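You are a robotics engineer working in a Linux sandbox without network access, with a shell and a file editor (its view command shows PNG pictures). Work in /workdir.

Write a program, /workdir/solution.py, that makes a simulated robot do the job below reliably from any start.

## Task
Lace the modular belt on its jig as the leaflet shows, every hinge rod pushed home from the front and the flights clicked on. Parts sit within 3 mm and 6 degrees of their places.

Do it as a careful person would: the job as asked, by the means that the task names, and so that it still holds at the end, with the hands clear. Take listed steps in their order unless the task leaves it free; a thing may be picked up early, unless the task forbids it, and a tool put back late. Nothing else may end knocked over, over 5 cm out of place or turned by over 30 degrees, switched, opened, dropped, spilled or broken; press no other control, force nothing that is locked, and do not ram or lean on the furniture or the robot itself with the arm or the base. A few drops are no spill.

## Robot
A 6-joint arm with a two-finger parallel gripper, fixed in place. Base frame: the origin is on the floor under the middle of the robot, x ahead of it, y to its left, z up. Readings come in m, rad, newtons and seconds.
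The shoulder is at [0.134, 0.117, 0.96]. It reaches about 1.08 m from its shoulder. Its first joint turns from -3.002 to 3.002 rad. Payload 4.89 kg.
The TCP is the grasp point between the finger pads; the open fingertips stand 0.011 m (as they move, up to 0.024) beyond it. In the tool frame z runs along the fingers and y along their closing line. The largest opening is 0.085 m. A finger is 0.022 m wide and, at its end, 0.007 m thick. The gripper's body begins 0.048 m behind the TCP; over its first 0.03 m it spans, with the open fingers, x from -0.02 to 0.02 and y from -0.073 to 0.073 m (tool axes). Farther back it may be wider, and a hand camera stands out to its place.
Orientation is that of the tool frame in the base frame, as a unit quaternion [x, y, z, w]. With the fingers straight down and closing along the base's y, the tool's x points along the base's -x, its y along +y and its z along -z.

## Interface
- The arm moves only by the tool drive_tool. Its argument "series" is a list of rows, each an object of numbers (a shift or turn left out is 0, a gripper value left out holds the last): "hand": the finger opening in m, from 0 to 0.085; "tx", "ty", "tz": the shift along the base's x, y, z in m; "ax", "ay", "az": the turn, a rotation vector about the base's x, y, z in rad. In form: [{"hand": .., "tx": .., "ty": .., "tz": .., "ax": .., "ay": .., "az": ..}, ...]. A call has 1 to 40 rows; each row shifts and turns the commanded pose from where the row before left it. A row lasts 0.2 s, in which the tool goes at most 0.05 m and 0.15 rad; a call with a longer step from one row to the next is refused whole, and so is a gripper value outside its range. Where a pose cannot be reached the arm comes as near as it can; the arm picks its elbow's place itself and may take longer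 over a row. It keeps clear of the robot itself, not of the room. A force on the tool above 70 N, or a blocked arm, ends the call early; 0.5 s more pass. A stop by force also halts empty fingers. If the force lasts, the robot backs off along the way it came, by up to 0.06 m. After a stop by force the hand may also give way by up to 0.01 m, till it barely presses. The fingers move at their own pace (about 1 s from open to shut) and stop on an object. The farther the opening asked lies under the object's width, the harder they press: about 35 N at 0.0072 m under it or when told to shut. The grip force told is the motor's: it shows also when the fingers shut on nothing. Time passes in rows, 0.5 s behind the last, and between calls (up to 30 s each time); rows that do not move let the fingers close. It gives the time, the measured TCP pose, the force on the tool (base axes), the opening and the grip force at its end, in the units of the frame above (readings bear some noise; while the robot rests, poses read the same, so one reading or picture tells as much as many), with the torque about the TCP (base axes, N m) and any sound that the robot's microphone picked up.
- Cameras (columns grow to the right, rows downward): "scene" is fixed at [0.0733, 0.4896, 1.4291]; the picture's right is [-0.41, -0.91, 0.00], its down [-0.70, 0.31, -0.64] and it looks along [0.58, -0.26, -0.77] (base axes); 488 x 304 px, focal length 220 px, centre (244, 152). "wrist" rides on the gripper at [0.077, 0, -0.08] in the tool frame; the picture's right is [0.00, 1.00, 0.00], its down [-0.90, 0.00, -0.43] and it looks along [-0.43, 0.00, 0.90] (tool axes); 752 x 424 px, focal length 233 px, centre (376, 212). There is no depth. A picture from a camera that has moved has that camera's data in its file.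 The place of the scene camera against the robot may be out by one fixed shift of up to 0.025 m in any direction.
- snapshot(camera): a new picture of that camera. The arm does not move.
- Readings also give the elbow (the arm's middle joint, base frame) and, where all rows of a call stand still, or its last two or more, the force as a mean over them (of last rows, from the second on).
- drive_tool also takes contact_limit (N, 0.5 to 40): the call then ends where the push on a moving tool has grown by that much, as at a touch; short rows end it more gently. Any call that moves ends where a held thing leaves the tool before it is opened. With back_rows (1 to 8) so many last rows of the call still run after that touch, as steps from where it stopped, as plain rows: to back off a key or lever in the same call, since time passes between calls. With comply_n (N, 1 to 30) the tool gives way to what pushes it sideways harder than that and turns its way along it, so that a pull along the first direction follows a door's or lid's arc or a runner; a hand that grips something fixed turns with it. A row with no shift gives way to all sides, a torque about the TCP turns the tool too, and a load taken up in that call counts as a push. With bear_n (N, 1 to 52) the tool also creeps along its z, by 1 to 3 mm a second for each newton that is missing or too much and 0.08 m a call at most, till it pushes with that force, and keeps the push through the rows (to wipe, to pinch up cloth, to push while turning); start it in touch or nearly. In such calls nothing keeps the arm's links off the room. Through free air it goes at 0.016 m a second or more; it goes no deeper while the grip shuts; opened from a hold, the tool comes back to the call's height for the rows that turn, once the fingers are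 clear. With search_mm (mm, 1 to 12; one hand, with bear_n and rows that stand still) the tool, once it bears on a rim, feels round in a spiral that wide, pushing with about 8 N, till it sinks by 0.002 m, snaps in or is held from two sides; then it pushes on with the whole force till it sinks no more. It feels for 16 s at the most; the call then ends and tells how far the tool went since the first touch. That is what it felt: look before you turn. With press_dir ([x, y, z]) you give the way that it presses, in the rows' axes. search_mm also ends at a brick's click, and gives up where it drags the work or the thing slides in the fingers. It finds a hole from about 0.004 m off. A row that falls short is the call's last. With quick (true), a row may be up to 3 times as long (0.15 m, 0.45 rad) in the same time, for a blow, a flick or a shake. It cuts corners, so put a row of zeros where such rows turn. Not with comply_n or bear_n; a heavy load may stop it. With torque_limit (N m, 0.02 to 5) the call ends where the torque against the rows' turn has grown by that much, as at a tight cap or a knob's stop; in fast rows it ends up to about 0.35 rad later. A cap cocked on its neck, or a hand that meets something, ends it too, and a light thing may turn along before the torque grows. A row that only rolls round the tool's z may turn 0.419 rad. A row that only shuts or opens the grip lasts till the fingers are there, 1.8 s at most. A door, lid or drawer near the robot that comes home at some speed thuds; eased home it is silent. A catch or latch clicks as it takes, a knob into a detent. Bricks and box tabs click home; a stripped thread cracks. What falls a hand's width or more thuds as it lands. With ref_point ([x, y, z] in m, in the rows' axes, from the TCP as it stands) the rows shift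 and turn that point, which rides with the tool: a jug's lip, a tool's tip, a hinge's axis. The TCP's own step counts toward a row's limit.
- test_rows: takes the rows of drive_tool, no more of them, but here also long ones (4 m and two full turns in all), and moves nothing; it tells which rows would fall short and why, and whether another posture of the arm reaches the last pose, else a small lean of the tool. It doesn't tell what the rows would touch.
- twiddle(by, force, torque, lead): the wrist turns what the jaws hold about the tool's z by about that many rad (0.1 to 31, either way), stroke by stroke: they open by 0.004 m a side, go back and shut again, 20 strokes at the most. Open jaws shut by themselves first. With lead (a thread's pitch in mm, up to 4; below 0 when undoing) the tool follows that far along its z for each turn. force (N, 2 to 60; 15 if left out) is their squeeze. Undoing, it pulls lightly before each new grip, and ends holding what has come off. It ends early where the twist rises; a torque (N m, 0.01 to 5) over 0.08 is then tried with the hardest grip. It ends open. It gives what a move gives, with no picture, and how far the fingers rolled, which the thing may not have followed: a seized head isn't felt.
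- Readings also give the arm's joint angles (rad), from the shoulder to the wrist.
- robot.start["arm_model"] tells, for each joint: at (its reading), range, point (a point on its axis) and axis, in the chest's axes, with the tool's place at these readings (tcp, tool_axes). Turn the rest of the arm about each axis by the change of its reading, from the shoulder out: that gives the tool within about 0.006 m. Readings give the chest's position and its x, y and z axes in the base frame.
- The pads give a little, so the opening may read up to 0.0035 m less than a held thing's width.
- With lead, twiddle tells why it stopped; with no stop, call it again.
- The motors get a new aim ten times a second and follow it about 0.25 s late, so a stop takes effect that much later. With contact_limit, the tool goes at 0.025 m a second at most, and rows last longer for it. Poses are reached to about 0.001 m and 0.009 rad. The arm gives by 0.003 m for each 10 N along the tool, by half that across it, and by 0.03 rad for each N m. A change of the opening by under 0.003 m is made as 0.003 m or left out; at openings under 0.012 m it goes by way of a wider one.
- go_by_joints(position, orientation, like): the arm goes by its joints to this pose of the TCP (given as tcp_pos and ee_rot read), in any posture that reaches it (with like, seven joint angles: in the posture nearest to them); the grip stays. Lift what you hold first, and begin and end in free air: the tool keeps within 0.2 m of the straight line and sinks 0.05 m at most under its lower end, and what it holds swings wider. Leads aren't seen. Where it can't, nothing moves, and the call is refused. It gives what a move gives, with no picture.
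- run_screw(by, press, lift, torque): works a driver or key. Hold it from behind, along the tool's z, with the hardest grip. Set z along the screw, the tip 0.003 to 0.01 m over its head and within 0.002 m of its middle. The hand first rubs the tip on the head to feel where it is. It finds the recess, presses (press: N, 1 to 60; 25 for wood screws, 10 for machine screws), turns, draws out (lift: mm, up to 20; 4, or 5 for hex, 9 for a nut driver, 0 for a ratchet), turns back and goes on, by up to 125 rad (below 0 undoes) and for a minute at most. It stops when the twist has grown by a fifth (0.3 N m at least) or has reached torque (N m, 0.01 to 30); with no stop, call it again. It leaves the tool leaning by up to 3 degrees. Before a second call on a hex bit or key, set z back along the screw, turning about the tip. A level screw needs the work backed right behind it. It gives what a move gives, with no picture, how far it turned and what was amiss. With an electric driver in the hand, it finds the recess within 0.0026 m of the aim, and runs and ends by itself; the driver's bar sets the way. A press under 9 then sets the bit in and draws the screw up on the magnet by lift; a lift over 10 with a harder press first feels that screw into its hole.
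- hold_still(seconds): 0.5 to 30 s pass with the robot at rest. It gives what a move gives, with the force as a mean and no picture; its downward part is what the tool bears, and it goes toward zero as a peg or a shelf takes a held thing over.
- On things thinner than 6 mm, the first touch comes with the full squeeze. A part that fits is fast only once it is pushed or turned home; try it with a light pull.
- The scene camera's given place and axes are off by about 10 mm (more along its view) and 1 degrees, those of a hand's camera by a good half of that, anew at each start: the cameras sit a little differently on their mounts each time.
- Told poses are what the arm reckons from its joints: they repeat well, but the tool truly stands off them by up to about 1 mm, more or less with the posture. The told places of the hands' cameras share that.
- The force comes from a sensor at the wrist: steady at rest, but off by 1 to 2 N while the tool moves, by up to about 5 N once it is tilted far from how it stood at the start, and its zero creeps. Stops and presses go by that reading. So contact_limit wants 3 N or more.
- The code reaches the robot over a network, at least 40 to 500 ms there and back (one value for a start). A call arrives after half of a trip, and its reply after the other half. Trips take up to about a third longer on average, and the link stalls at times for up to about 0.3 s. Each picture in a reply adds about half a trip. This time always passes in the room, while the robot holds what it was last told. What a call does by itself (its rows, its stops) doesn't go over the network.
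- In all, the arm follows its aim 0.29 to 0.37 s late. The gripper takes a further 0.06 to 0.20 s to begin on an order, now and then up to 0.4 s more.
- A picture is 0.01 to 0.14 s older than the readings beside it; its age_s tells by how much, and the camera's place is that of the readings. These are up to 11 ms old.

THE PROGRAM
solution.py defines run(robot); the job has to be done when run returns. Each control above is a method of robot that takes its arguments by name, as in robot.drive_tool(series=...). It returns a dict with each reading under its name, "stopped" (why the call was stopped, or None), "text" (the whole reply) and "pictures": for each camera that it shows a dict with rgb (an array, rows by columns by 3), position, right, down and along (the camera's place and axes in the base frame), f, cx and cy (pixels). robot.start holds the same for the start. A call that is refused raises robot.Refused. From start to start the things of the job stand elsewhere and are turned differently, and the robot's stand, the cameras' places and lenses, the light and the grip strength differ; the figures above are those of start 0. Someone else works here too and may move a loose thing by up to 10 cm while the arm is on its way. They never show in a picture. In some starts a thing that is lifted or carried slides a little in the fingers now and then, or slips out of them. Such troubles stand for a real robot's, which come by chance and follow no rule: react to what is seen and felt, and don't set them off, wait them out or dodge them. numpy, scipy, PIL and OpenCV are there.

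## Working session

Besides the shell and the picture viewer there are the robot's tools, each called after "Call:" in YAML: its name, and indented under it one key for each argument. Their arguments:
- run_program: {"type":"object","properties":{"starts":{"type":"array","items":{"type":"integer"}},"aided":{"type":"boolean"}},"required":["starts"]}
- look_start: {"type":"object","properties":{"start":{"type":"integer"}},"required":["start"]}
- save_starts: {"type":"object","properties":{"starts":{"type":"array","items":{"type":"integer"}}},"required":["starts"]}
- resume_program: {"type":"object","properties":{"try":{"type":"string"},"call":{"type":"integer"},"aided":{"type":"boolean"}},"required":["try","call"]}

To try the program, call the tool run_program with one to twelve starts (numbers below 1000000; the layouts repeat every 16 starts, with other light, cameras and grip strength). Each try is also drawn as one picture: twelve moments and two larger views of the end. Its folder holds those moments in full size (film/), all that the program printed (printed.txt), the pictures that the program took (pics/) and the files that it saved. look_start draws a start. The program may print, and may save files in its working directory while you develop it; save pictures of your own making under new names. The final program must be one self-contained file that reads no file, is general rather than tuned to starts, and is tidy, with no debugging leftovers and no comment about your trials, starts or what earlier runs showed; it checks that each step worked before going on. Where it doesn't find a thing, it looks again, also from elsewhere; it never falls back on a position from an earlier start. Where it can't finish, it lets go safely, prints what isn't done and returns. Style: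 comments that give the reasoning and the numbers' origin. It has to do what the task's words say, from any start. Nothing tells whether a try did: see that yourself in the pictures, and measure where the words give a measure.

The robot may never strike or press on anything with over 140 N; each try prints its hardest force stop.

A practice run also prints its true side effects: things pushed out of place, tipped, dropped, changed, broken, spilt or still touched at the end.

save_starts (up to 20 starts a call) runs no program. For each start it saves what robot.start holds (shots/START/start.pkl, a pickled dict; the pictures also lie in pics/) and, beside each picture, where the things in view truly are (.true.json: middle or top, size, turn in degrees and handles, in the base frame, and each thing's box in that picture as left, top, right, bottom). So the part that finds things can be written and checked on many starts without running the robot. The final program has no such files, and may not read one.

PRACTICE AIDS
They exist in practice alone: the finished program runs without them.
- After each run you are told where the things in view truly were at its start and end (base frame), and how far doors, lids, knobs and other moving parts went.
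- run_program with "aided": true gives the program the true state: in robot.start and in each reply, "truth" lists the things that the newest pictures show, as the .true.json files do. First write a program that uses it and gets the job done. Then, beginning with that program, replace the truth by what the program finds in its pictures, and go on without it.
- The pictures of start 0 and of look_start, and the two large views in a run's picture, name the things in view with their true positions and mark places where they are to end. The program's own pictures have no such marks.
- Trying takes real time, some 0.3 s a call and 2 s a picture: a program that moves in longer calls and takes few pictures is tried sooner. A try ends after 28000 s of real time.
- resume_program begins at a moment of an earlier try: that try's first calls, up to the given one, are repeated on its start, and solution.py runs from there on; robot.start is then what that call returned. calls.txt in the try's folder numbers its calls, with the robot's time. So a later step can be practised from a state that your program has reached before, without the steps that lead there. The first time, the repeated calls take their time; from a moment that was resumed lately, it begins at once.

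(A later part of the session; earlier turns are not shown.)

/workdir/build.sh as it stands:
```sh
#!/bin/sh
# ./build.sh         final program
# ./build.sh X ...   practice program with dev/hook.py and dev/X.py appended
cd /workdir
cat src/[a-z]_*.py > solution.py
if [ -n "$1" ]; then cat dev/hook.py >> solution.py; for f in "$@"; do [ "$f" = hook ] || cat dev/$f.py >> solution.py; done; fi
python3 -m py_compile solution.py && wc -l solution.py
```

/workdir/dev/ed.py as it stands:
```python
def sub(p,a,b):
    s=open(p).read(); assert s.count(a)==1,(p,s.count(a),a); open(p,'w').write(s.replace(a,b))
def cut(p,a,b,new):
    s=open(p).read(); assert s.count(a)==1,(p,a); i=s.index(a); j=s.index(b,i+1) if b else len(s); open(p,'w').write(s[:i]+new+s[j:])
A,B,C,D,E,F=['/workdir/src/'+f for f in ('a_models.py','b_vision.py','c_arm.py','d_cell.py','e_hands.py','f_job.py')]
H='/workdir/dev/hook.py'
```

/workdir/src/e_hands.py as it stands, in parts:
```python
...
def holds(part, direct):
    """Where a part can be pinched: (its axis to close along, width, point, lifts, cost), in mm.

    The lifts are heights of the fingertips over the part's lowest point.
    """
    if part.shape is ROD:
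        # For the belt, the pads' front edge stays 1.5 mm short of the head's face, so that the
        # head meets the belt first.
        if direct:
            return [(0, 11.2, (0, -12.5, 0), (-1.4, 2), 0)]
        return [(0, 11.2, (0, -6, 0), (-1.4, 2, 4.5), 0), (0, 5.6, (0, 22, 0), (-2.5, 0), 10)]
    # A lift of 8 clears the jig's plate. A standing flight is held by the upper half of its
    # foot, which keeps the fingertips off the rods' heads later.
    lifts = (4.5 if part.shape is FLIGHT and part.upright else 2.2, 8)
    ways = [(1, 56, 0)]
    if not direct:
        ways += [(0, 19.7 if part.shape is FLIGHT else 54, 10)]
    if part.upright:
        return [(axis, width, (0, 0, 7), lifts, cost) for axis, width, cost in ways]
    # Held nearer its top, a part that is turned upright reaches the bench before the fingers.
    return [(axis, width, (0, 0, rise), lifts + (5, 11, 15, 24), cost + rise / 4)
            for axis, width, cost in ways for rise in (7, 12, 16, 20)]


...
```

```bash
cd /workdir; cat src/d_cell.py
```

```text
# --------------------------------------------------------------------- knowing the bench

HEADROOM = 33  # mm; with a route's margin the hand passes over a standing flight it hasn't seen
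SURE = 0.6     # the merit from which a sight counts; a clear one has 0.8 or more


class Part:
    """A part's pose and how sure that is; `studied` if it was measured from several sides."""

    def __init__(self, shape, T, quality=1.0, studied=False):
        self.shape, self.pose, self.quality, self.studied = shape, T, quality, studied

    @property
    def middle(self):
        return apply(self.pose, self.shape.middle)

    @property
    def upright(self):
        """Within a few degrees of the way in which it goes into the belt."""
        return abs(self.pose[2, 1]) < 0.1 if self.shape is ROD else self.pose[2, 2] > 0.997


def first_found(results):
    return next((result for result in results if result is not None), None)


class Cell:
    """The arm, its camera, and what they have found out about the bench."""

    def __init__(self, robot):
        self.robot, self.arm = robot, Arm(robot)
        self.mount = np.eye(4)  # the wrist camera's true pose, from its told one
        self.jig = self.leaflet = None
        self.loose = []    # parts that lie about
        self.cradles = []  # poses of the rod rest's stretches
        self.belt = set()  # the entries of BELT that are in place
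        self.ground = []   # points that are known to lie on the bench
        self.shunned = []  # points near which nothing is to be put down
        self.studies = 0   # how often a part was sought from several sides
        self.held = None   # the part in the fingers, with its pose in the tool frame
        self.alarms = [0] * len(BELT)  # how often each entry has seemed amiss since it was set

    @property
    def level(self):
        """The height of the bench top."""
        return BENCH_GUESS if self.jig is None else self.jig[2, 3] - BED_HEIGHT * MM

    def place(self, index):
        return self.jig @ BELT[index][1]

    def bench_spot(self, x, y):
        """A point on the bench top, given in the jig's frame (mm)."""
        return apply(self.jig, np.array([x, y, -BED_HEIGHT]) * MM)

    def laid(self):
        """The belt so far, as (shape, pose)."""
        return [(BELT[index][0], self.place(index)) for index in self.belt]

    def fixtures(self):
        """The jig, the belt so far and the leaflet, as (shape, pose)."""
        solids = [] if self.jig is None else [(shape, self.jig) for shape in JIG]
        if self.leaflet is not None:
            solids += [(PLACARD, self.leaflet), (FOOT, self.leaflet @ inv(SHEET_LEAN))]
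        return solids + self.laid()

    def solids(self, without=None):
        """All that is known to be on the bench."""
        return (self.fixtures() + [(CRADLE, T) for T in self.cradles]
                + [(part.shape, part.pose) for part in self.loose if part is not without])

    def obstacles(self, without=None, headroom=0):
        return Obstacles(self.level + headroom * MM, self.solids(without))

    def route(self, goals):
        """The way to the first of these tool poses that the arm can get to, or None."""
        obstacles, balls = self.obstacles(headroom=HEADROOM), hand_balls(self.arm.width)
        if self.held:
            balls = np.vstack([balls, part_balls(self.held.shape, self.held.pose)])
        return first_found(plan_route(self.arm.pose, goal, obstacles, balls) for goal in goals)

    def travel(self, goal):
        """Takes the tool to a pose by a way that is clear of all that is known."""
        legs = self.route([goal])
        if legs is None:
            raise Trouble("there is no clear way for the arm")
        self.arm.follow(legs)

    def look(self, slack=3):
        """A new wrist picture, with the hand masked out and `slack` pixels round it."""
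        view = View(self.robot.snapshot(camera="wrist")["pictures"]["wrist"], self.mount)
        hand = [apply(self.arm.pose, piece) for piece in hand_pieces(self.arm.width)]
        view.blocked = grow(view.cover(hand), slack)
        return view

    def views(self, stations, slack=3):
        """Yields a picture from each station in reach; a station lists tool poses that will do."""
        for station in stations:
            legs = self.route(station)
            if legs:
                self.arm.follow(legs)
                yield self.look(slack)

    def station(self, x, y, z, heading=90, tilt=0):
        """A station in the jig's frame (mm and degrees); heading 90 looks to the back."""
        return [self.jig @ hand_down(np.array([x, y, z]) * MM, heading, tilt)]

    def survey(self):
        """Finds the jig and the leaflet, and calibrates the camera's mount."""
        self.arm.grip(WIDE)
        # Uncalibrated, the camera may see its own fingers 14 pixels from where they belong.
        self.jig = first_found(find_jig(view) for view in self.views(self.overviews(), 14))
        if self.jig is None:
            raise Trouble("the jig is nowhere to be seen")
        self.locate_leaflet(14)
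        self.calibrate()
        self.locate_leaflet()
        self.ground = [*apply(self.jig, PLATE.corners),
                       *apply(self.leaflet, grid((-212, 212), [0], [0]))]

    def overviews(self):
        """Stations from which to seek the jig: first toward the bench's wood, then all round.

        They keep to the robot's side of the bench, above the height of the leaflet.
        """
        scene = View(self.robot.start["pictures"]["scene"])
        wood = scene.on_level(np.argwhere(scene.pine)[:, ::-1], BENCH_GUESS) - SHOULDER
        wood = wood[np.hypot(*wood[:, :2].T) < 1.1]
        ahead = bearing(np.median(wood, 0)) if len(wood) else 0
        for tilt, aside in itertools.product((25, 10), (0, 25, -25, 60, -60, 100, -100)):
            spot = apply(turn(z=ahead + aside), [0.53, 0, 0.1]) + SHOULDER
            yield [hand_down(spot, ahead + aside, tilt)]

    def locate_leaflet(self, slack=3):
        """The leaflet is the one tall thing within the arm's reach."""
        stations = [self.station(x, -90, 220, tilt=35) for x in (0, -120, 120)]
        seen = first_found(find_leaflet(view, self.jig) for view in self.views(stations, slack))
        if seen is None and self.leaflet is None:
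            raise Trouble("the leaflet is nowhere to be seen")
        self.leaflet = self.leaflet if seen is None else seen

    def calibrate(self):
        """Fits the jig's pose and the camera's mount to close pictures from several sides.

        Turning the hand shows the mount's sideways errors, tilting it the one along the tool.
        """
        stations = [self.station(*station) for station in (
            (0, 0, 130, 90), (0, -10, 80, 90, 25), (-40, 0, 80, 180), (-20, 0, 80, 180, -25),
            (0, 20, 80, 90, -25), (20, 0, 80, 0, -25), (40, 0, 80, 0))]
        near = range(-21, 22, 3)
        combs = apply(self.jig, COMB_TOP) + grid(near, near, range(-15, 16, 5))
        yaws = bearing(self.jig[:, 0]) + np.arange(-3, 4)
        sights = [(view, spot_jig(view, combs, yaws)) for view in self.views(stations, 14)]
        sights = [(view, jig) for view, jig in sights if jig is not None]
        if len(sights) < 4:
            raise Trouble("the jig was seen from too few sides to calibrate the camera")
        # First the mount's shift alone: each sight of the jig is off by it, turned as the
        # camera was. That brings all outlines near enough their edges for one joint fit.
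        slopes = np.vstack([np.c_[np.eye(3), -view.camera[:3, :3]] for view, _ in sights])
        offsets = np.concatenate([jig[:3, 3] - self.jig[:3, 3] for _, jig in sights])
        moved = np.linalg.lstsq(np.vstack([slopes, 0.1 * np.eye(6)]), np.r_[offsets, np.zeros(6)],
                                rcond=None)[0]
        guess = pose(self.jig[:3, 3] + moved[:3]) @ turn(z=bearing(sights[0][1][:, 0]))
        for view, _ in sights:
            view.camera = view.camera @ pose(moved[3:])
        fit = Fit([layer for view, _ in sights for layer in jig_layers(view, guess)], guess, guess,
                  (10, 10, 10, 0.1, 0.1, 2), (6, 5, 4, 3, 2, 2, 1.5), (8, 8, 8, 1, 1, 1))
        if fit.support < 0.5:
            raise Trouble("the pictures of the jig do not agree")
        self.jig, self.mount = fit.pose, self.mount @ pose(moved[3:]) @ fit.mount

    def mask(self, view, solids, spare=2):
        """The pixels of the hand and of these solids, with some to spare."""
        pieces = [piece for shape, T in solids for piece in placed(shape, T)]
        return view.blocked | grow(view.cover(pieces), spare)

    def hidden(self, view):
        """The pixels in which one picture cannot tell a loose part; the plate is dark and low."""
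        return self.mask(view, [(shape, T) for shape, T in self.fixtures() if shape is not PLATE]
                         + [(part.shape, part.pose) for part in self.loose if part.studied])

    def missing(self, shape):
        """How many parts of this shape the belt still lacks."""
        return sum(BELT[index][0] is shape for index in range(len(BELT)) if index not in self.belt)

    def note_parts(self, view, shapes):
        """Adds the parts in this picture to the loose ones; the clearer sight of each counts."""
        def wanted(spot):
            # Farther off than 50 degrees from straight down, another station sees it better.
            off = spot - view.camera[:3, 3]
            return np.hypot(*off[:2]) < -1.2 * off[2] and np.linalg.norm(spot - SHOULDER) < 1.15

        hidden = self.hidden(view)
        for shape in shapes:
            for quality, T in find_parts(view, shape, self.level, hidden, wanted):
                part = Part(shape, T, quality)
                twins = [other for other in self.loose if other.shape is shape
                         and np.linalg.norm(other.middle - part.middle) < 22 * MM]
                if all(other.quality < quality for other in twins):
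                    self.loose = [other for other in self.loose if other not in twins] + [part]

    def take_stock(self):
        """Looks the bench over, outward from the jig, until all missing parts have been seen."""
        def best(shape):
            parts = [part for part in self.loose if part.shape is shape]
            return sorted(parts, key=lambda part: -part.quality)[:self.missing(shape)]

        shapes = [shape for shape in RESTS if self.missing(shape)]
        # One picture covers some 500 by 250 mm.
        spots = ((0, -40), (280, -60), (250, 150), (0, 150), (-270, 160), (-290, -40), (-480, 50),
                 (-450, 270), (-260, 350), (-130, 80), (130, 80), (300, 330), (480, 120),
                 (450, -130), (130, -160), (-140, -160))
        stations = (vantages(self.bench_spot(*spot), 250, bearing(self.jig[:, 1]), 15)
                    for spot in spots)
        for view in self.views(stations):
            self.note_parts(view, shapes)
            if all(sum(part.quality > SURE for part in best(shape)) == self.missing(shape)
                   for shape in shapes):
                break
        self.loose = [part for shape in shapes for part in best(shape)]
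        self.ground += [part.middle for part in self.loose if part.quality > 0.7]
        cradles = [part.pose for part in self.loose if part.shape is ROD and not part.studied
                   and part.middle[2] > self.level + 12 * MM]
        new = [T for T in cradles if not any(within(old, T, 8, 10) for old in self.cradles)]
        # Several rods that have all moved show that their rest has.
        if len(new) == len(cradles) > 1:
            self.cradles = cradles

    def inspect(self, part):
        """Measures a loose part afresh from where the hand is; it may have been moved."""
        view = self.look()
        hidden = self.hidden(view)
        fit = settle(view, part.shape, part.pose, hidden)
        sights = [(merit(view, part.shape, fit, hidden), fit.pose)]
        if sights[0][0] < 0.8:
            sights += find_parts(view, part.shape, self.level, hidden,
                                 lambda spot: np.hypot(*(spot - part.middle)[:2]) < 20 * MM)
        part.quality, T = max(sights, key=lambda sight: sight[0])
        if part.quality < SURE:
            raise Trouble(f"a {part.shape.name} is no longer where it was")
        part.pose = tell_faces([view], T) if part.shape in MODULES else T

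    def sunk(self, points):
        """How far (mm) each set of points reaches into the bench or the jig's bed."""
        local = apply(inv(self.jig), points)
        in_bed = np.minimum(local - BED.low, BED.high - local).min(-1)
        return np.maximum(in_bed, self.level - points[..., 2]).max(-1).clip(0) / MM

    def study(self, shape, spot):
        """Seeks a part within 90 mm of a spot from three sides; gives it, or None.

        A part that fell may lie any way up, on the jig or on other parts.
        """
        spot = np.r_[spot[:2], self.level + 20 * MM]
        # The leaflet has pictures of all the parts; bare steel passes for white.
        alike = [(other, T) for other, T in self.solids() if other.colour == shape.colour
                 or other in (PLACARD, FOOT) or (other is CRADLE and shape is STUDDED)]
        # Each study takes other sides than the last.
        self.studies += 1
        heading = bearing(spot - SHOULDER) + 40 * (self.studies % 3 - 1)
        stations = (vantages(spot, 170, heading + side, 30) for side in (0, 120, -120))
        sights = [(view, self.mask(view, alike, 1)) for view in self.views(stations)]
        near = range(-90, 91, 4)
        cloud = spot + grid(near, near, range(-16, 50, 4))
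        places = [self.place(index) for index in range(len(BELT))
                  if BELT[index][0] is shape and index not in self.belt]
        hints = [T for T in places if np.linalg.norm(T[:3, 3] - spot) < 90 * MM][:2]
        found = len(sights) > 1 and find_stray(sights, shape, cloud, self.sunk, hints)
        if not found or found[0] < 0.35:
            return None
        T = found[1]
        if shape in MODULES:
            T = tell_faces([view for view, _ in sights], T)
        if shape is ROD:
            # A rod looks the same however it is rolled; its x is taken to be level.
            across = unit(np.cross(T[:3, 1], UP + [1e-6, 0, 0]))
            T[:3, :3] = np.stack([across, T[:3, 1], np.cross(across, T[:3, 1])], 1)
        return Part(shape, T, studied=True)

    def restock(self):
        """After a trouble: studies the parts in doubt, then accounts for all the others."""
        def add(*parts):
            self.loose += [part for part in parts if part][:1]

        doubtful = [part for part in self.loose if part.quality < SURE]
        known = [part for part in self.loose if part not in doubtful]
        self.loose = list(known)
        for part in doubtful:
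            add(self.study(part.shape, part.middle))
        self.locate_leaflet()
        self.loose = [part for part in self.loose if part.studied]
        self.take_stock()
        # One picture will not do for a part that turns up at a new spot.
        for part in [part for part in self.loose if not part.studied]:
            if not any(old.shape is part.shape and look_alike(old.shape, old.pose, part.pose, 7)
                       for old in known):
                self.loose.remove(part)
                add(self.study(part.shape, part.middle), part.quality > 0.75 and part)
        hideouts = ([self.bench_spot(x, 0) for x in (0, -130, 130)]
                    + [T[:3, 3] for T in self.cradles[1::3]])
        for shape, spot in itertools.product(RESTS, hideouts):
            if sum(part.shape is shape for part in self.loose) < self.missing(shape):
                add(self.study(shape, spot))

    def seated(self, view, index):
        """How far a part of the belt lies from its place (mm), or None if it isn't seen there."""
        shape, place = BELT[index][0], self.place(index)
        over = [(BELT[other][0], self.place(other)) for other in self.belt
                if other != index and BELT[other][0] is not ROD and shape is not FLIGHT]
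        hidden = self.mask(view, over + [(COMB, self.jig)], 1)
        spread, reaches = (1,) * 6, (3, 2, 1.5)
        if shape is ROD:
            # Only its head shows, and that can only move along the bore.
            shape, spread, reaches = HEAD, (1, 4, 0.5, 0, 0, 0), (9, 6, 4, 2, 1.5)
        fit = Fit([(view, shape, hidden)], place, place, spread, reaches)
        # White on bright steel shows only about half of its outline.
        filled, _, _ = agreement(view, shape, fit.pose, hidden)
        return fit.moved[:3] if filled > 0.6 and fit.support > 0.42 else None

    def sticks_up(self, view, index):
        """Whether a module's colour shows in the air over its ends, as when it is tipped.

        Its neighbours hide too much of its outline for a fit to tell that.
        """
        air = apply(self.place(index), grid(range(-24, 25, 2), (-27, 27), (18, 20, 22)))
        colour = view.colour(BELT[index][0].colour) * (self.mask(view, self.solids()) == 0)
        return view.lookup(colour > 0.5, air, 0).sum() >= 9
```

```bash
cd /workdir; python3 - <<'E'
import sys; sys.path.insert(0,'dev')
from ed import *
sub('src/e_hands.py','''        return [(0, 11.2, (0, -6, 0), (-1.4, 2, 4.5), 0), (0, 5.6, (0, 22, 0), (-2.5, 0), 10)]
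''','''        # The thin shaft gives the pads little to close on, so it is the last resort.
        return [(0, 11.2, (0, -6, 0), (-1.4, 2, 4.5), 0), (0, 5.6, (0, 22, 0), (-2.5, 0), 40)]
''')
E
./build.sh; cat src/b_vision.py
```

```text
1940 solution.py
# -------------------------------------------------------------------------------- vision

# The colour maps below are ratios between channels, taken after the bench's pine has been
# scaled to this tone; that takes out brightness and colour cast.
PINE = np.array([210.0, 170.0, 115.0])
NEAR = 20 * MM  # nothing nearer to the lens than this is drawn


def pine_mask(rgb):
    hue, saturation, value = cv2.split(cv2.cvtColor(rgb, cv2.COLOR_RGB2HSV))
    return (hue > 10) & (hue < 25) & (saturation > 55) & (saturation < 170) & (value > 70)


def sample(image, pixels):
    """The image at fractional pixels, which are given as an array (rows, columns, 2)."""
    pixels = np.asarray(pixels, np.float32)
    return cv2.remap(image, pixels[..., 0], pixels[..., 1], cv2.INTER_CUBIC,
                     borderMode=cv2.BORDER_REPLICATE)


def paint(size, outlines):
    """A mask (rows, columns) that is 1 inside the convex hull of each set of pixels."""
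    mask = np.zeros(size, np.uint8)
    for pixels in outlines:
        sixteenths = np.round(np.clip(pixels, -20000, 20000) * 16).astype(np.int32)
        cv2.fillConvexPoly(mask, cv2.convexHull(sixteenths), 1, cv2.LINE_8, 4)
    return mask


def grow(mask, pixels):
    return cv2.dilate(mask, cv2.getStructuringElement(cv2.MORPH_ELLIPSE, (2 * pixels + 1,) * 2))


class View:
    """One picture, with the pose of the camera that took it."""

    def __init__(self, picture, mount=np.eye(4)):
        raw = np.ascontiguousarray(picture["rgb"], np.uint8)
        self.pine = pine_mask(raw)
        gain = PINE / np.median(raw[self.pine], 0) if self.pine.mean() > 0.02 else 1
        self.rgb = (raw * gain).astype(np.float32)
        self.size = raw.shape[:2]
        self.focal = picture["f"]
        self.centre = np.array([picture["cx"], picture["cy"]]) - 0.5
        axes = np.stack([picture["right"], picture["down"], picture["along"]], 1)
        self.told = pose(picture["position"], rotvec(axes))
        self.camera = self.told @ mount
        self.blocked = np.zeros(self.size, np.uint8)
        self.maps = {}

    def colour(self, name):
        """A map from 0 to 1 of how surely each pixel has this colour.

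        Each ramp spans the gap between a part's own ratio and that of its nearest
        look-alike: the jig's steel for blue, the floor for green, shaded pine for orange.
        """
        if name not in self.maps:
            r, g, b = cv2.split(self.rgb + 4)
            rules = {
                "blue": lambda: ramp((b - r) / (b + r), 0.16, 0.32),
                "green": lambda: ramp((g - np.maximum(r, b)) / (g + np.maximum(r, b)), 0.06, 0.2),
                "orange": lambda: ramp((r - g) / (r + g), 0.15, 0.23) * ramp(g / b, 1.1, 1.4),
                "red": lambda: ramp((r - g) / (r + g), 0.1, 0.22) * ramp(g / b, 1.35, 1.15),
                "not wood": lambda: ramp(b / r, 0.62, 0.85),
                "white": lambda: (self.colour("not wood") * ramp(g, 60, 110)
                                  * ramp(np.maximum(b, g) / r, 1.7, 1.4)),
                "dark": lambda: ramp(g, 120, 70),
                # Darker than its surroundings, however the steel bed happens to shine.
                "spot": lambda: ramp(g / cv2.morphologyEx(g, cv2.MORPH_CLOSE, np.ones((41, 41))),
                                     0.85, 0.55),
            }
            self.maps[name] = rules[name]().astype(np.float32)
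        return self.maps[name]

    def lens(self, seen):
        """Pixels of points given in the camera's frame."""
        return seen[..., :2] / np.maximum(seen[..., 2:], 5 * MM) * self.focal + self.centre

    def pixels(self, points):
        return self.lens(apply(inv(self.camera), points))

    def on_level(self, pixels, height):
        """Where the rays through these pixels meet a level plane."""
        slopes = (np.asarray(pixels, float) - self.centre) / self.focal
        rays = np.concatenate([slopes, np.ones_like(slopes[..., :1])], -1) @ self.camera[:3, :3].T
        eye = self.camera[:3, 3]
        return eye + rays * (height - eye[2]) / np.minimum(rays[..., 2:], -1e-3)

    def lookup(self, image, points, otherwise):
        """An image's values where these points appear, `otherwise` outside the picture."""
        pixels = self.pixels(points)
        seen = self.inside(pixels)
        column, row = np.moveaxis(np.round(pixels * seen[..., None]).astype(int), -1, 0)
        return np.where(seen, image[row, column], otherwise)

    def cover(self, pieces):
        """The mask of convex pieces given in the base frame."""
        outlines = []
        for piece in pieces:
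            seen = apply(inv(self.camera), piece)
            # What reaches behind the lens is cut off just before it.
            ahead, behind = seen[seen[:, 2] > NEAR], seen[seen[:, 2] <= NEAR][:, None]
            cuts = ahead + (behind - ahead) * (ahead[:, 2:] - NEAR) / (ahead - behind)[..., 2:]
            if len(ahead):
                outlines.append(self.lens(np.vstack([ahead, cuts.reshape(-1, 3)])))
        return paint(self.size, outlines)

    def inside(self, pixels, margin=0):
        return ((pixels >= margin) & (pixels <= np.array(self.size[::-1]) - 1 - margin)).all(-1)


def placed(shape, T):
    return [apply(T, piece) for piece in shape.pieces]


def outline(view, to_camera, shape, blocked):
    """Points along a shape's visible outline: (model points, pixels, outward normals)."""
    rims = []
    for piece in shape.pieces:
        seen = apply(to_camera, piece)
        if seen[:, 2].min() > NEAR:
            pixels = view.lens(seen)
            order = cv2.convexHull(pixels.astype(np.float32), returnPoints=False)[:, 0]
            sides = np.roll(pixels[order], -1, 0) - pixels[order]
            lengths = np.linalg.norm(sides, axis=1) + 1e-9
            normals = sides[:, ::-1] * [1, -1] / lengths[:, None]
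            rims.append((piece[order], seen[order, 2], pixels[order], sides, lengths, normals))
    found = [np.zeros((0, 7))]
    for rim in rims:
        corners, depths, starts, sides, lengths, normals = rim
        marks = np.r_[0, np.cumsum(lengths)]
        along = np.arange(1, marks[-1], max(1.5, marks[-1] / 250))
        i = np.searchsorted(marks, along) - 1
        j = (i + 1) % len(corners)
        share = (along - marks[i]) / lengths[i]
        pixels = starts[i] + sides[i] * share[:, None]
        keep = view.inside(pixels, 4)
        # Blur rounds sharp corners off, and where two pieces meet there is no outline.
        for mark in marks[:-1][(normals * np.roll(normals, 1, 0)).sum(1) < 0.7]:
            keep &= abs((along - mark + marks[-1] / 2) % marks[-1] - marks[-1] / 2) > 1.2
        for other in rims:
            if other is not rim:
                beyond = (pixels + 1.5 * normals[i]) @ other[5].T - (other[2] * other[5]).sum(1)
                keep &= beyond.max(1) > 0.5
        share = (share * depths[i] / (share * depths[i] + (1 - share) * depths[j]))[:, None]
        found.append(np.c_[corners[i] * (1 - share) + corners[j] * share, pixels, normals[i]][keep])
    found = np.vstack(found)
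    column, row = np.round(found[:, 3:5]).astype(int).T
    found = found[blocked[row, column] == 0]
    return found[:, :3], found[:, 3:5], found[:, 5:]


def find_edges(view, colour, pixels, normals, reach):
    """How far along each normal the picture's edge lies (pixels), and whether there is one.

    The edge is the steepest change in the picture at which the part's colour ends.
    """
    steps = np.arange(-reach - 2.5, reach + 2.6, 0.5)
    lines = pixels[:, None] + normals[:, None] * steps[:, None]
    across = (normals[:, ::-1] * [-0.7, 0.7])[:, None]
    profile = sum(sample(view.rgb, lines + k * across) for k in (-1, 0, 1)) / 3
    likeness = sample(view.colour(colour), lines)
    slope = np.linalg.norm(profile[:, 2:] - profile[:, :-2], axis=2)
    before, here, after = slope[:, 2:-4], slope[:, 3:-3], slope[:, 4:-2]
    ends = np.clip(likeness[:, :-8] - likeness[:, 8:], 0, 1)
    steps = steps[4:-4]
    merit = here * ends * ((here > before) & (here >= after) & (ends > 0.25) & (here > 5))
    best = np.arange(len(pixels)), (merit * np.exp(-0.5 * (steps / (reach + 0.5)) ** 2)).argmax(1)
    bend = np.minimum(before[best] - 2 * here[best] + after[best], -1e-6)
    fine = np.clip((before[best] - after[best]) / (2 * bend), -0.5, 0.5)
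    return steps[best[1]] + 0.5 * fine, merit[best] > 0


class Fit:
    """Fits a pose so that a model's outline falls on the edges of one or more pictures.

    `layers` lists (view, shape, mask of hidden pixels). The pose may move from `guess` along
    and about the axes of `frame`; `spread` gives the expected size of these six moves (mm and
    degrees) and `mount_spread` that of the camera's on its mount. A last unknown takes up
    the fraction of a pixel by which blur fattens or thins every outline.
    """
    NOISE = 0.5  # pixels; more than one edge's own scatter, since neighbours err together

    def __init__(self, layers, guess, frame, spread, reaches=(5, 4, 3, 2, 2, 1.5),
                 mount_spread=(0,) * 6, start=(0,) * 6):
        self.guess, self.frame = guess, frame
        self.scale = np.r_[spread, mount_spread, 0.3]
        free = np.flatnonzero(self.scale)
        x = np.r_[start, np.zeros(7)]
        self.support = self.count = 0
        for reach in reaches:
            edges, total = self._edges(x, layers, reach)
            if sum(len(edge[1]) for edge in edges) < 8:
                self.support = 0
                break
            for _ in range(3):
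                errors = self._errors(x, edges)
                slopes = np.stack([self._errors(x + 0.01 * np.eye(13)[k], edges) - errors
                                   for k in free], 1) * 100 / self.NOISE
                weighted = slopes.T / (1 + (errors / (0.3 * reach)) ** 2)
                prior = self.scale[free] ** -2.0
                x[free] -= np.linalg.solve(weighted @ slopes + np.diag(prior),
                                           weighted @ errors / self.NOISE + prior * x[free])
            self.count = int((abs(self._errors(x, edges)) < 0.8).sum())
            self.support = self.count / total
        self.moved = x[:6]
        self.pose, self.mount = self._poses(x)

    def _poses(self, x):
        moved = self.frame @ pose(x[:3] * MM, x[3:6] * DEG) @ inv(self.frame) @ self.guess
        return moved, pose(x[6:9] * MM, x[9:12] * DEG)

    def _edges(self, x, layers, reach):
        T, mount = self._poses(x)
        edges, total = [], 0
        for view, shape, hidden in layers:
            points, pixels, normals = outline(view, inv(view.camera @ mount) @ T, shape, hidden)
            if len(points):
                off, good = find_edges(view, shape.colour, pixels, normals, reach)
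                edges.append((view, points[good], normals[good],
                              ((pixels * normals).sum(1) + off)[good]))
                total += len(points)
        return edges, total

    def _errors(self, x, edges):
        T, mount = self._poses(x)
        return np.concatenate([
            (view.lens(apply(inv(view.camera @ mount) @ T, points)) * normals).sum(1) + x[12] - at
            for view, points, normals, at in edges])


def agreement(view, shape, T, hidden):
    """How well a part's colour fills its silhouette and stops there.

    Gives the share that is filled, the share of a rim round it that has the colour too, and
    the share of the silhouette that is in view at all.
    """
    pixels = view.pixels(apply(T, shape.corners))
    body = view.cover(placed(shape, T))
    rim = grow(body, 4) - grow(body, 1)
    likeness = view.colour(shape.colour)
    seen, seen_rim = (body > 0) & (hidden == 0), (rim > 0) & (hidden == 0)
    if seen.sum() < 20 or not seen_rim.any():
        return 0.0, 1.0, 0.0
    return (likeness[seen].mean(), likeness[seen_rim].mean(),
            seen.sum() / body.sum() * view.inside(pixels).mean())


def match_silhouettes(view, shape, signs, window, guesses):
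    """Slides each guess's silhouette over a window of the picture.

    `signs` is +1 on the part's colour, -1 off it and 0 where the picture is hidden. Gives
    (score, pose) for each guess, the best first.
    """
    zoom = min(1.0, 36 / np.ptp(view.pixels(apply(guesses[0], shape.corners)), axis=0).max())
    corner = np.array(window[:2], float)
    warp = np.c_[np.eye(2) * zoom, -corner * zoom]
    patch = cv2.warpAffine(signs, warp, tuple(np.ceil((window[2:] - corner) * zoom).astype(int)))
    results = []
    for T in guesses:
        pieces = [view.pixels(piece) * zoom for piece in placed(shape, T)]
        low = np.vstack(pieces).min(0) - 3
        size = np.ceil(np.vstack(pieces).max(0) - low + 4).astype(int)[::-1]
        if (size > patch.shape).any():
            continue
        body = paint(size, [piece - low for piece in pieces])
        kernel = 2.0 * body - grow(body, 2)
        scores = cv2.matchTemplate(patch, kernel.astype(np.float32), cv2.TM_CCORR)
        _, best, _, at = cv2.minMaxLoc(scores)
        middle = apply(T, shape.middle)
        moved = view.on_level(view.pixels(middle) + corner + (np.array(at) - low) / zoom, middle[2])
        results.append((best / abs(kernel).sum(), pose(moved - middle) @ T))
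    return sorted(results, key=lambda result: -result[0])


def settle(view, shape, guess, hidden, spread=(20, 20, 0.5, 0.5, 0.5, 20)):
    """Fits a part that rests on something level: it is free to slide and turn, little more."""
    return Fit([(view, shape, hidden)], guess, pose(apply(guess, shape.middle)), spread)


def merit(view, shape, fit, hidden):
    """From 0 to 1: how surely the picture shows this part at the fitted pose."""
    filled, spilt, visible = agreement(view, shape, fit.pose, hidden)
    return (filled - spilt) * (0.4 + 0.6 * fit.support) * ramp(visible, 0.45, 0.7)


def find_parts(view, shape, bench, hidden, wanted):
    """All parts of one shape that rest on the bench where `wanted(point)`: [(merit, pose)]."""
    likeness = view.colour(shape.colour) * (hidden == 0)
    signs = ((2 * likeness - 1) * (hidden == 0)).astype(np.float32)
    count, labels, blobs, middles = cv2.connectedComponentsWithStats(
        (likeness > 0.5).astype(np.uint8))
    found = []
    for label in sorted(range(1, count), key=lambda label: -blobs[label, 4]):
        left, top, width, height, area = blobs[label]
        spot = view.on_level(middles[label], bench + 10 * MM) - 10 * MM * UP
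        if area < 20 or not wanted(spot):
            continue
        body = view.cover(placed(shape, pose(spot) @ RESTS[shape][0]))
        if not 0.25 * body.sum() < area < 6 * body.sum():
            continue
        pad = 0.6 * np.ptp(view.pixels(spot + shape.corners), axis=0).max() + 6
        window = np.array([left - pad, top - pad, left + width + pad, top + height + pad])
        rests = FLIGHT_LIES if shape is FLIGHT else RESTS[shape][:1]
        if shape is ROD:
            # A rod's size hardly tells its height, but the grey of the rest round it does.
            blob = (labels == label).astype(np.uint8)
            around = (grow(blob, 7) > grow(blob, 2)) & (hidden == 0)
            if view.colour("not wood")[around].sum() > around.sum() / 4:
                rests = [CRADLED_ROD]
        # A thin rod misses its silhouette sooner than a broad part does, when turned.
        guesses = [pose(spot) @ turn(z=yaw) @ rest for rest in rests
                   for yaw in range(0, 360, 6 if shape is ROD else 10)]
        # One blob may be two parts that touch in the picture.
        for _ in range(1 + (area > 1.4 * body.sum())):
            fits, tried = [], []
            for score, T in match_silhouettes(view, shape, signs, window, guesses):
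                if score < 0.35 or len(tried) == 4:
                    break
                if not any(within(other, T, 6, 13) for other in tried):
                    tried.append(T)
                    fit = settle(view, shape, T, hidden)
                    fits.append((merit(view, shape, fit, hidden), fit.pose))
            best = max(fits, key=lambda result: result[0], default=(0, None))
            if best[0] < 0.45:
                break
            found.append(best)
            signs[grow(view.cover(placed(shape, best[1])), 1) > 0] = -0.5
    return found


def guess_stray(sights, shape, cloud, sunk):
    """Rough poses, the best first, at which a part fills its colour's patch in all the pictures.

    Many random poses round the densest spot of that colour each feel their own way downhill.
    """
    def strayed(points):
        return np.mean([view.lookup(image, points, 1) for view, image in maps], 0)

    def costs_of(spots, turns):
        points = spots[:, None] + skin @ turns.as_matrix().transpose(0, 2, 1)
        short = [np.clip(extents - (view.pixels(points) @ compass).max(1), 0, 12).mean(1)
                 for view, extents in patches]
        return strayed(points).mean(1) + np.mean(short, 0) / 3 + sunk(points) / 5

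    # A point costs nothing on the colour, 1 where it is hidden, and 1 more for each pixel beside.
    maps = []
    for view, hidden in sights:
        coloured = (view.colour(shape.colour) > 0.5) & (hidden == 0)
        beside = cv2.distanceTransform(np.uint8(~coloured & (hidden == 0)), cv2.DIST_L2, 3)
        maps.append((view, ~coloured + np.minimum(beside, 12)))
    cloud = cloud[strayed(cloud) < 0.7]
    if len(cloud) < 5:
        return []
    dice = np.random.default_rng(0)
    near = np.linalg.norm(dice.choice(cloud, (100, 1)) - cloud, axis=2) < 40 * MM
    cloud = cloud[near[(near @ (1 - strayed(cloud))).argmax()]]
    # The part must also reach as far as that patch does, in each of twelve directions.
    compass = np.array([[np.cos(a), np.sin(a)] for a in np.arange(12) * np.pi / 6]).T
    patches = []
    for view, image in maps:
        pixels = np.argwhere((image == 0) & (grow(view.cover([cloud]), 4) > 0))[:, ::-1]
        patches += [(view, (pixels @ compass).max(0))] if len(pixels) else []
    chords = np.vstack([dice.choice(piece, (120 // len(shape.pieces), 2))
                        for piece in shape.pieces])
    share = dice.beta(0.3, 0.3, (len(chords), 1))  # mostly near the pieces' corners
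    skin = chords[:, 0] * share + chords[:, 1] * (1 - share) - shape.middle
    spots, turns = dice.choice(cloud, 2000), Rotation.from_quat(dice.normal(size=(2000, 4)))
    costs = costs_of(spots, turns)
    for rounds, stride, kept in ((20, 5, 600), (40, 2.5, 200), (80, 1, 200)):  # strides in mm
        for k in range(rounds):
            steps = dice.normal(size=(len(spots), 3)) * stride
            new_spots = spots + steps * MM * (k % 2 == 0)
            new_turns = Rotation.from_rotvec(steps / 25 * (k % 2)) * turns
            new_costs = costs_of(new_spots, new_turns)
            down = new_costs < costs
            for old, new in ((spots, new_spots), (turns, new_turns), (costs, new_costs)):
                old[down] = new[down]
        best = np.argsort(costs)[:kept]
        spots, turns, costs = spots[best], turns[best], costs[best]
    return [pose(spot, vector) @ pose(-shape.middle)
            for spot, vector in zip(spots, turns.as_rotvec())]


def find_stray(sights, shape, cloud, sunk, hints):
    """A part that lies any way up among these points, or at a hinted pose: (merit, pose) or None.

    `sights` lists (view, mask of the pixels that tell nothing) from several sides;
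    `sunk(points)` tells how many mm a set of points reaches into solid things.
    """
    layers = [(view, shape, hidden) for view, hidden in sights]
    tried, found = list(hints), []
    for T in guess_stray(sights, shape, cloud, sunk):
        if len(tried) < 12 and not any(look_alike(shape, other, T, 5) for other in tried):
            tried.append(T)
    for T in tried:
        fit = Fit(layers, T, pose(apply(T, shape.middle)), (8, 8, 8, 15, 15, 15),
                  (8, 6, 4, 3, 2, 2, 1.5))
        filled, spilt, _ = np.median([agreement(view, shape, fit.pose, hidden)
                                      for view, hidden in sights], 0)
        sure = (filled - spilt) * ramp(sunk(apply(fit.pose, shape.pieces[0])), 5, 1)
        found.append((fit.count * sure, fit.support * sure, fit.pose))
    return max(found, key=lambda result: result[0])[1:] if found else None


def tell_faces(views, T):
    """A module's pose, turned over if need be: its outline is the same upside down.

    The pocket for the tooth, 12 by 20 mm, is a dark patch in the underside.
    """
    def squareness(view, T):
        clear = not view.lookup(view.blocked, apply(T, pocket), 1).any()
        return clear * unit(T[:3, 3] - view.camera[:3, 3]) @ T[:3, 2]

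    pocket = grid(range(-4, 5, 2), range(-8, 9, 2), [0])
    face = grid((-9, 9), range(-24, 25, 4), [0])
    over = shift(z=7) @ turn(x=180) @ shift(z=-7)
    view, under = max(itertools.product(views, (T, T @ over)), key=lambda pair: squareness(*pair))
    light = [view.lookup(view.rgb.sum(2), apply(under, points), 0) for points in (pocket, face)]
    return under if np.percentile(light[0], 15) < 0.8 * np.median(light[1]) else under @ over


def look_alike(shape, one, other, mm):
    """Whether each piece at one pose has a piece at the other within so many mm."""
    middles = np.array([piece.mean(0) for piece in shape.pieces])
    if len(middles) < 3:
        # Two middles in a line say too little; a flight's ends and a rod's point add to them.
        x, _, z = shape.middle
        middles = np.vstack([middles, [x, shape.low[1], z], [x, shape.high[1], z]])
    gaps = np.linalg.norm(apply(one, middles)[:, None] - apply(other, middles), axis=2)
    return gaps.min(1).max() < mm * MM


def best_probed(view, probes, spots, yaws):
    """The level pose at which sets of probe points fall best on their colours: (score, pose).

    `probes` lists (points, colour, sign); the score runs from 0 to 1.
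    """
    best = (0.0, None)
    probes = [(points, np.where(view.blocked, 0.4, 0.5 + sign * (view.colour(colour) - 0.5)))
              for points, colour, sign in probes]
    for yaw in yaws:
        attitude = turn(z=yaw)
        scores = np.mean([view.lookup(image, spots[:, None] + apply(attitude, points), 0.4).mean(1)
                          for points, image in probes], 0)
        if scores.max() > best[0]:
            best = scores.max(), pose(spots[scores.argmax()]) @ attitude
    return best


def grid(xs, ys, zs):
    return np.array(list(itertools.product(xs, ys, zs)), float) * MM


def jig_layers(view, jig, others=()):
    """The outlines that locate the jig: its teeth on the bed and its plate on the bench."""
    def hidden(shapes):
        pieces = [piece for shape in shapes for piece in placed(shape, jig)]
        return view.blocked | grow(view.cover(pieces + list(others)), 3)
    return [(view, TEETH, hidden([COMB])), (view, PLATE, hidden([COMB, BED] + BOLTS))]


def spot_jig(view, combs, yaws):
    """The jig's pose, or None, given some places for the top of its comb and some yaws."""
    teeth = np.arange(-3, 4) * PITCH
    probes = [(grid(teeth, (-3, 0, 3), [5]), "spot", 1),
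              (grid(teeth + PITCH / 2, (-14, 0, 14), [0]), "white", 1),
              (grid(teeth, (-34, 34), [-18]), "dark", 1),
              (grid((-163, -156), (-20, 0, 20), [14]), "red", 1),
              (hull(grid(teeth, (-50, 50), [-24]), grid([187], (-20, 0, 20), [-24])),
               "not wood", -1)]
    probes = [(points - COMB_TOP, colour, sign) for points, colour, sign in probes]
    score, T = best_probed(view, probes, combs, yaws)
    if score < 0.62:
        return None
    T = T @ pose(-COMB_TOP)
    fit = Fit(jig_layers(view, T), T, T, (20, 20, 20, 0, 0, 5), (6, 5, 4, 3, 2, 2))
    return fit.pose if fit.support > 0.5 else None


def find_jig(view):
    """The jig's pose from one picture, or None. Each red patch is tried as its comb."""
    _, _, blobs, middles = cv2.connectedComponentsWithStats(
        (view.colour("red") > 0.4).astype(np.uint8))
    middles = middles[1:][np.argsort(-blobs[1:, 4])[:8]]
    near = range(-15, 16, 5)
    for rise in (0, -0.03, 0.03, -0.06, 0.06) if len(middles) else ():
        level = BENCH_GUESS + rise + BED_HEIGHT * MM + COMB_TOP[2]
        combs = (view.on_level(middles, level)[:, None] + grid(near, near, [0])).reshape(-1, 3)
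        jig = spot_jig(view, combs, range(0, 360, 2))
        if jig is not None:
            # The teeth look alike one pitch along; only the comb tells which is which.
            filled, _, visible = agreement(view, COMB, jig, view.blocked)
            if filled > 0.45 and visible > 0.8:
                return jig
    return None


def find_leaflet(view, jig):
    """The leaflet's pose, or None. It stands behind the jig, facing about the same way."""
    along, rise = np.linspace(-195, 195, 9), np.linspace(15, 150, 4)
    probes = [(apply(SHEET_LEAN, grid(along, [0], [12])), "white", 1),
              (apply(SHEET_LEAN, grid((-200, 200), [0], rise)), "white", 1),
              (grid(along, [-14], [0]), "white", -1),
              (apply(SHEET_LEAN, grid((-230, 230), [0], rise)), "white", -1)]
    spots = apply(jig, grid(range(-300, 301, 12), range(80, 501, 12), [-BED_HEIGHT]))
    score, T = best_probed(view, probes, spots, bearing(jig[:, 0]) + np.arange(-39, 40, 3))
    if score < 0.7:
        return None
    return Fit([(view, SHEET, view.blocked)], T @ SHEET_LEAN, T, (15, 15, 0, 1, 0, 3)).pose
```

```bash
cd /workdir; cat dev/hook.py; cat dev/t2.py | head -60; ls dev; cat runs/033_start54/printed.txt | head -30
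```

```text
# ======================================================= practice only: logging and state
import pickle, time, traceback, json as _json
np.set_printoptions(suppress=True, linewidth=200, precision=2)
NAMES = {'plain belt module': PLAIN, 'studded belt module': STUDDED, 'hinge rod': ROD, 'belt flight': FLIGHT}
SHAPES = {s.name: s for s in RESTS}
LOG = dict(calls=0, pics=0, truth=None, job=None, depth=0)

LOGFILE = open('log.txt', 'w')
def say(*a):
    print(f"[{LOG['calls']}]" + '  ' * LOG['depth'], *a, flush=True, file=LOGFILE)

def jrel(T):
    job = LOG['job']
    if job is None or job.jig is None:
        return f"{T[:3, 3] * 1e3}"
    L = inv(job.jig) @ T
    return f"{(L[:3, 3] * 1e3).round(1)}"

class Spy:
    def __init__(self, robot):
        self.r, self.start = robot, robot.start
    def snapshot(self, camera):
        r = self.r.snapshot(camera=camera); LOG['calls'] += 1; LOG['pics'] += 1
        if 'truth' in r: LOG['truth'] = r['truth']
        job = LOG['job']
        if job is not None:
            pickle.dump(dict(state=state_of(job), tool=job.arm.pose, width=job.arm.width, truth=r.get('truth'),
                             pic={k: v for k, v in r['pictures'][camera].items() if k != 'rgb'}, n=LOG['pics']), open(f"s{LOG['calls']:03d}.pkl", 'wb'))
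        say('snap')
        return r
    def drive_tool(self, series, **kw):
        r = self.r.drive_tool(series=series, **kw); LOG['calls'] += 1
        extra = [l for l in r['text'].split('\n') if l.split(':')[0] not in ('t', 'tcp_pos', 'ee_rot', 'force', 'ft_torque', 'grip_width', 'grasp_force', 'joint angles', 'elbow', 'chest position', 'chest axes', 'truth', 'mean force', 'stops so far', "joints allow a turn about the tool's z of")]
        T = pose(r['tcp_pos']); job = LOG['job']
        F = np.array(r['force']) if job is None or job.jig is None else np.array(r['force']) @ job.jig[:3, :3]
        say(f"drive{len(series)} {kw or ''} t={r['t']} p={jrel(T)} F={F.round(1)} w={r['grip_width'] * 1e3:.1f}/{r['grasp_force']}", ' | '.join(extra).replace(': the force on the tool changed by as much as was asked; the commanded pose now lies on the row\'s line, as far along as the tool got', '')[:400], '')
        return r
    def __getattr__(self, k):
        return getattr(self.r, k)

def state_of(job):
    d = {k: v for k, v in job.__dict__.items() if k not in ('robot', 'arm', 'loose', 'held', 'fits')}
    d['loose'] = [(p.shape.name, p.pose, p.quality, p.studied) for p in job.loose]
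    d['held'] = job.held and (job.held.shape.name, job.held.pose, job.held.quality)
    return d

def restore(job, d):
    job.__dict__.update(d)
    job.loose = [Part(SHAPES[n], *r) for n, *r in d['loose']]
    job.held = d['held'] and Part(SHAPES[d['held'][0]], *d['held'][1:])

def versus(part):
    th = LOG['truth']
    if th is None: return ''
    th = th['things'] if isinstance(th, dict) else th
    o = min([t for t in th if NAMES.get(t['name']) is part.shape], key=lambda t: np.linalg.norm(t['centre'] - part.middle), default=None)
    return '' if o is None else f"err {(part.middle - o['centre']) * 1e3} yaw {(bearing(part.pose[:, 1]) - 90 - o['yaw'] + 180) % 360 - 180:.1f} tilt {o.get('tilt')}"

def tell(part):
    return f"{part.shape.name} q={part.quality:.2f} at {jrel(pose(part.middle))} yaw {bearing(part.pose[:, 1]) - 90:.1f} tilt {np.arccos(np.clip(part.pose[2, 2], -1, 1)) / DEG:.0f}"

def trace(cls, name, after=None):
    if not hasattr(cls, name): return
    f = getattr(cls, name)
    def g(self, *a, **k):
        say('>', name, *[tell(x) if isinstance(x, Part) else x for x in a if isinstance(x, (int, float, str, Part))]); LOG['depth'] += 1
        before = self.held.pose.copy() if getattr(self, 'held', None) else None
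        t0 = time.process_time()
        try:
            out = f(self, *a, **k)
            if after: after(self, out, before, *a)
            return out
        except Trouble as e:
            say('!! Trouble in', name, ':', e); raise
        except Exception as e:
            say('!! Trouble in', name, ': BUG', repr(e), traceback.format_exc()); raise
        finally:
            LOG['depth'] -= 1
    setattr(cls, name, g)

def _held(s, o, before, *a):
    if s.held:
        d = s.held.pose @ inv(before); c = apply(before, s.held.shape.middle)
        P = Part(s.held.shape, s.arm.pose @ s.held.pose)
        say(f"held q={s.held.quality:.2f} moved {(apply(d, c) - c) * 1e3} rot {rotvec(d) / DEG}", versus(P))
trace(Job, 'calibrate', lambda s, o, b: say('jig', s.jig[:3, 3] * 1e3, bearing(s.jig[:, 0]), 'mount', s.mount[:3, 3] * 1e3, rotvec(s.mount) / DEG))
trace(Job, 'locate_leaflet', lambda s, o, b, *a: say('leaflet', jrel(s.leaflet), bearing(s.leaflet[:, 0])))
trace(Job, 'take_stock', lambda s, o, b, *a: [say(tell(p)) for p in s.loose])
trace(Job, 'inspect', lambda s, o, b, p, *a: say(tell(p), versus(p)))
_st = Job.study
def _study(self, shape, spot):
    say('> study', shape.name, jrel(pose(spot))); LOG['depth'] += 1
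    try: p = _st(self, shape, spot)
    finally: LOG['depth'] -= 1
    say('  studied:', LOG.get('stray'), *([tell(p), versus(p)] if p else ['NOTHING'])); return p
Job.study = _study
_fs = find_stray
def find_stray(*a):
    r = _fs(*a); LOG['stray'] = r and round(float(r[0]), 2); return r
_se = Job.seated
def _seated(self, view, index):
    r = _se(self, view, index)
    if r is None or np.linalg.norm(r) > 1.5: say('seated', index, r)
    return r
Job.seated = _seated
_ch = Job.check_held
_fit_init = Fit.__init__
def _fit_logged(self, *a, **k):
    _fit_init(self, *a, **k); LOG['fits'] = (LOG.get('fits', []) + [self])[-8:]
Fit.__init__ = _fit_logged
def _check_held(self):
    try:
        _ch(self)
    finally:
        a, b = (max(f, key=lambda fit: fit.count) for f in (LOG['fits'][:2], LOG['fits'][2:]))
        say(f"held: steady {a.count}/{a.support:.2f} {a.moved} slid {b.count}/{b.support:.2f} {b.moved}", versus(Part(self.held.shape, self.arm.pose @ self.held.pose)))
Job.check_held = _check_held
for _n in ('survey', 'pick', 'lay_module', 'push_rod', 'click_flight', 'fit_part', 'let_go', 'restage', 'put_down', 'drag', 'make_room', 'check_belt', 'free_hand', 'restock', 'press_home', 'clear_jig', 'withdraw', 'move_away'):
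    trace(Job, _n)
_init = Job.__init__
def _new_init(self, robot):
    _init(self, robot); LOG['job'] = self
Job.__init__ = _new_init
_run = run
def run(robot):
    t0 = time.process_time()
    global print
    _p = print; print = lambda *a, **k: _p(*a, **k) if 'file' in k else say('PRINT', *a)
    try:
        try: _run(Spy(robot))
        finally: print = _p
    except Exception:
        say(traceback.format_exc()); print(traceback.format_exc()[-100:])
    print('cpu', round(time.process_time() - t0), 'pics', LOG['pics'], 'belt', LOG['job'] and len(LOG['job'].belt))
# offline: can every part of every layout be planned for?
exec(open('/workdir/dev/off.py').read())
import time
JIGS={0:(0.510,0.438),1:(.363,.506),2:(.511,.569),4:(.468,.397),5:(.51,.514),6:(.429,.512),7:(.469,.619),8:(.431,.587),9:(.29,.502),10:(.44,.577),12:(.435,.51),13:(.473,.467),14:(.436,.44),15:(.507,.444)}
for s,j in JIGS.items():
    job=Job.__new__(Job); job.jig=pose([*j,0.764])@turn(z=-45); job.leaflet=job.jig@shift(20,255,-24)@SHEET_LEAN
    job.belt=set(); job.cradles=[]; job.loose=[]; job.held=None; job.shunned=[]
    th=[]
    for c in ('scene','wrist'):
        for t in json.load(open(f'/workdir/shots/{s}/pics/000_{c}.true.json'))['things']:
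            if t['name'] in NAMES and not any(o['name']==t['name'] and o['centre']==t['centre'] for o in th): th.append(t)
    for t in th:
        sh=NAMES[t['name']]; rest=CRADLED_ROD if sh is ROD else RESTS[sh][t['tilt']>20]
        job.loose.append(Part(sh,pose([*t['centre'][:2],0.74])@turn(z=t['yaw'])@rest))
    job.cradles=[p.pose for p in job.loose if p.shape is ROD]
    job.ground=[*apply(job.jig,PLATE.corners),*apply(job.leaflet,grid((-212,212),[0],[0]))]+[p.middle for p in job.loose]
    out=[]; t0=time.time()
    for i,(sh,_) in enumerate(BELT):
        for k in range(4):
            parts=[p for p in job.loose if p.shape is sh]
            if not parts: break
            part=min(parts,key=lambda part:(not job.direct_grasp(part,job.obstacles(part)),np.linalg.norm(part.middle-job.place(i)[:3,3])))
            g,d=job.plan_grasp(part)
            if g is None: out.append(f'{i}:FAIL r={np.hypot(*(part.middle-SHOULDER)[:2]):.3f}'); job.loose.remove(part); break
            job.loose.remove(part); held=Part(sh,inv(g.tool)@part.pose)
            tilt=np.arcsin(g.tool[2,0])/DEG
            if d:
                if g.opening<0.07 and sh is not ROD or g.tool[2,3]>0.766 and sh is not ROD: out.append(f'{i}:o{g.opening*1e3:.0f}z{(g.tool[2,3]-.74)*1e3:.0f}')
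                break
            _,tool,end=job.plan_landing(part,[g],RESTS[sh],12); end=end.pose
            out.append(f'{i}:[r{np.hypot(*(part.middle-SHOULDER)[:2]):.2f} t{-tilt:.0f} w{g.width*1e3:.0f} ->t{-np.arcsin(tool[2,0])/DEG:.0f} up{end[2,2]:.0f} {(apply(inv(job.jig),end[:3,3])[:2]*1e3).round()}]')
            job.loose.append(Part(sh,end))
        job.belt.add(i)
    print(s,f'{time.time()-t0:.1f}s',' '.join(out),flush=True)
ed.py
hook.py
judge.py
lg.sh
m1.py
m2.py
m3.py
m4.py
m5.py
m6.py
maps.py
off.py
resume.txt
t1.py
t2.py
t3.py
t4.py
t5.py
t6.py
t7.py
t8.py
t9.py
tr.sh
util.py
vis.py
x0.npy
x1.py
x2.py
x3.py
x4.py
x5.py
x6.py
x7.py
x8.py
x9.py
xlib.py
cpu 111 pics 209 belt 16
```

```bash
cd /workdir; ./build.sh; awk 'length>100' solution.py | wc -l; python3 -m pyflakes solution.py 2>&1 | head; grep -nE "open\(|pickle|truth|LOG|print\(" solution.py; md5sum solution.py; cat dev/judge.py | head -50
```

```text
1940 solution.py
0
python3.13: No module named pyflakes
1928:            print(f"Looking again: {trouble}.")
1935:        print(f"The arm could not be drawn back: {trouble}.")
1937:        print("Done: seven modules are laid, six rods are home and three flights are clicked on.")
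1940:        print(f"Not done: {problem}. Not in place: {', '.join(lacking) or 'a last check'}.")
3d0fe0ae7df0e9179d254ba63fd03199  solution.py
# judge finished tries from their last truth: python3 dev/judge.py NNN
import sys,glob,os
for d in sorted(glob.glob(f'/workdir/runs/{sys.argv[1]}_*')): print(d,os.listdir(d)[:0], [f for f in os.listdir(d) if not f.endswith('.pkl')])
```

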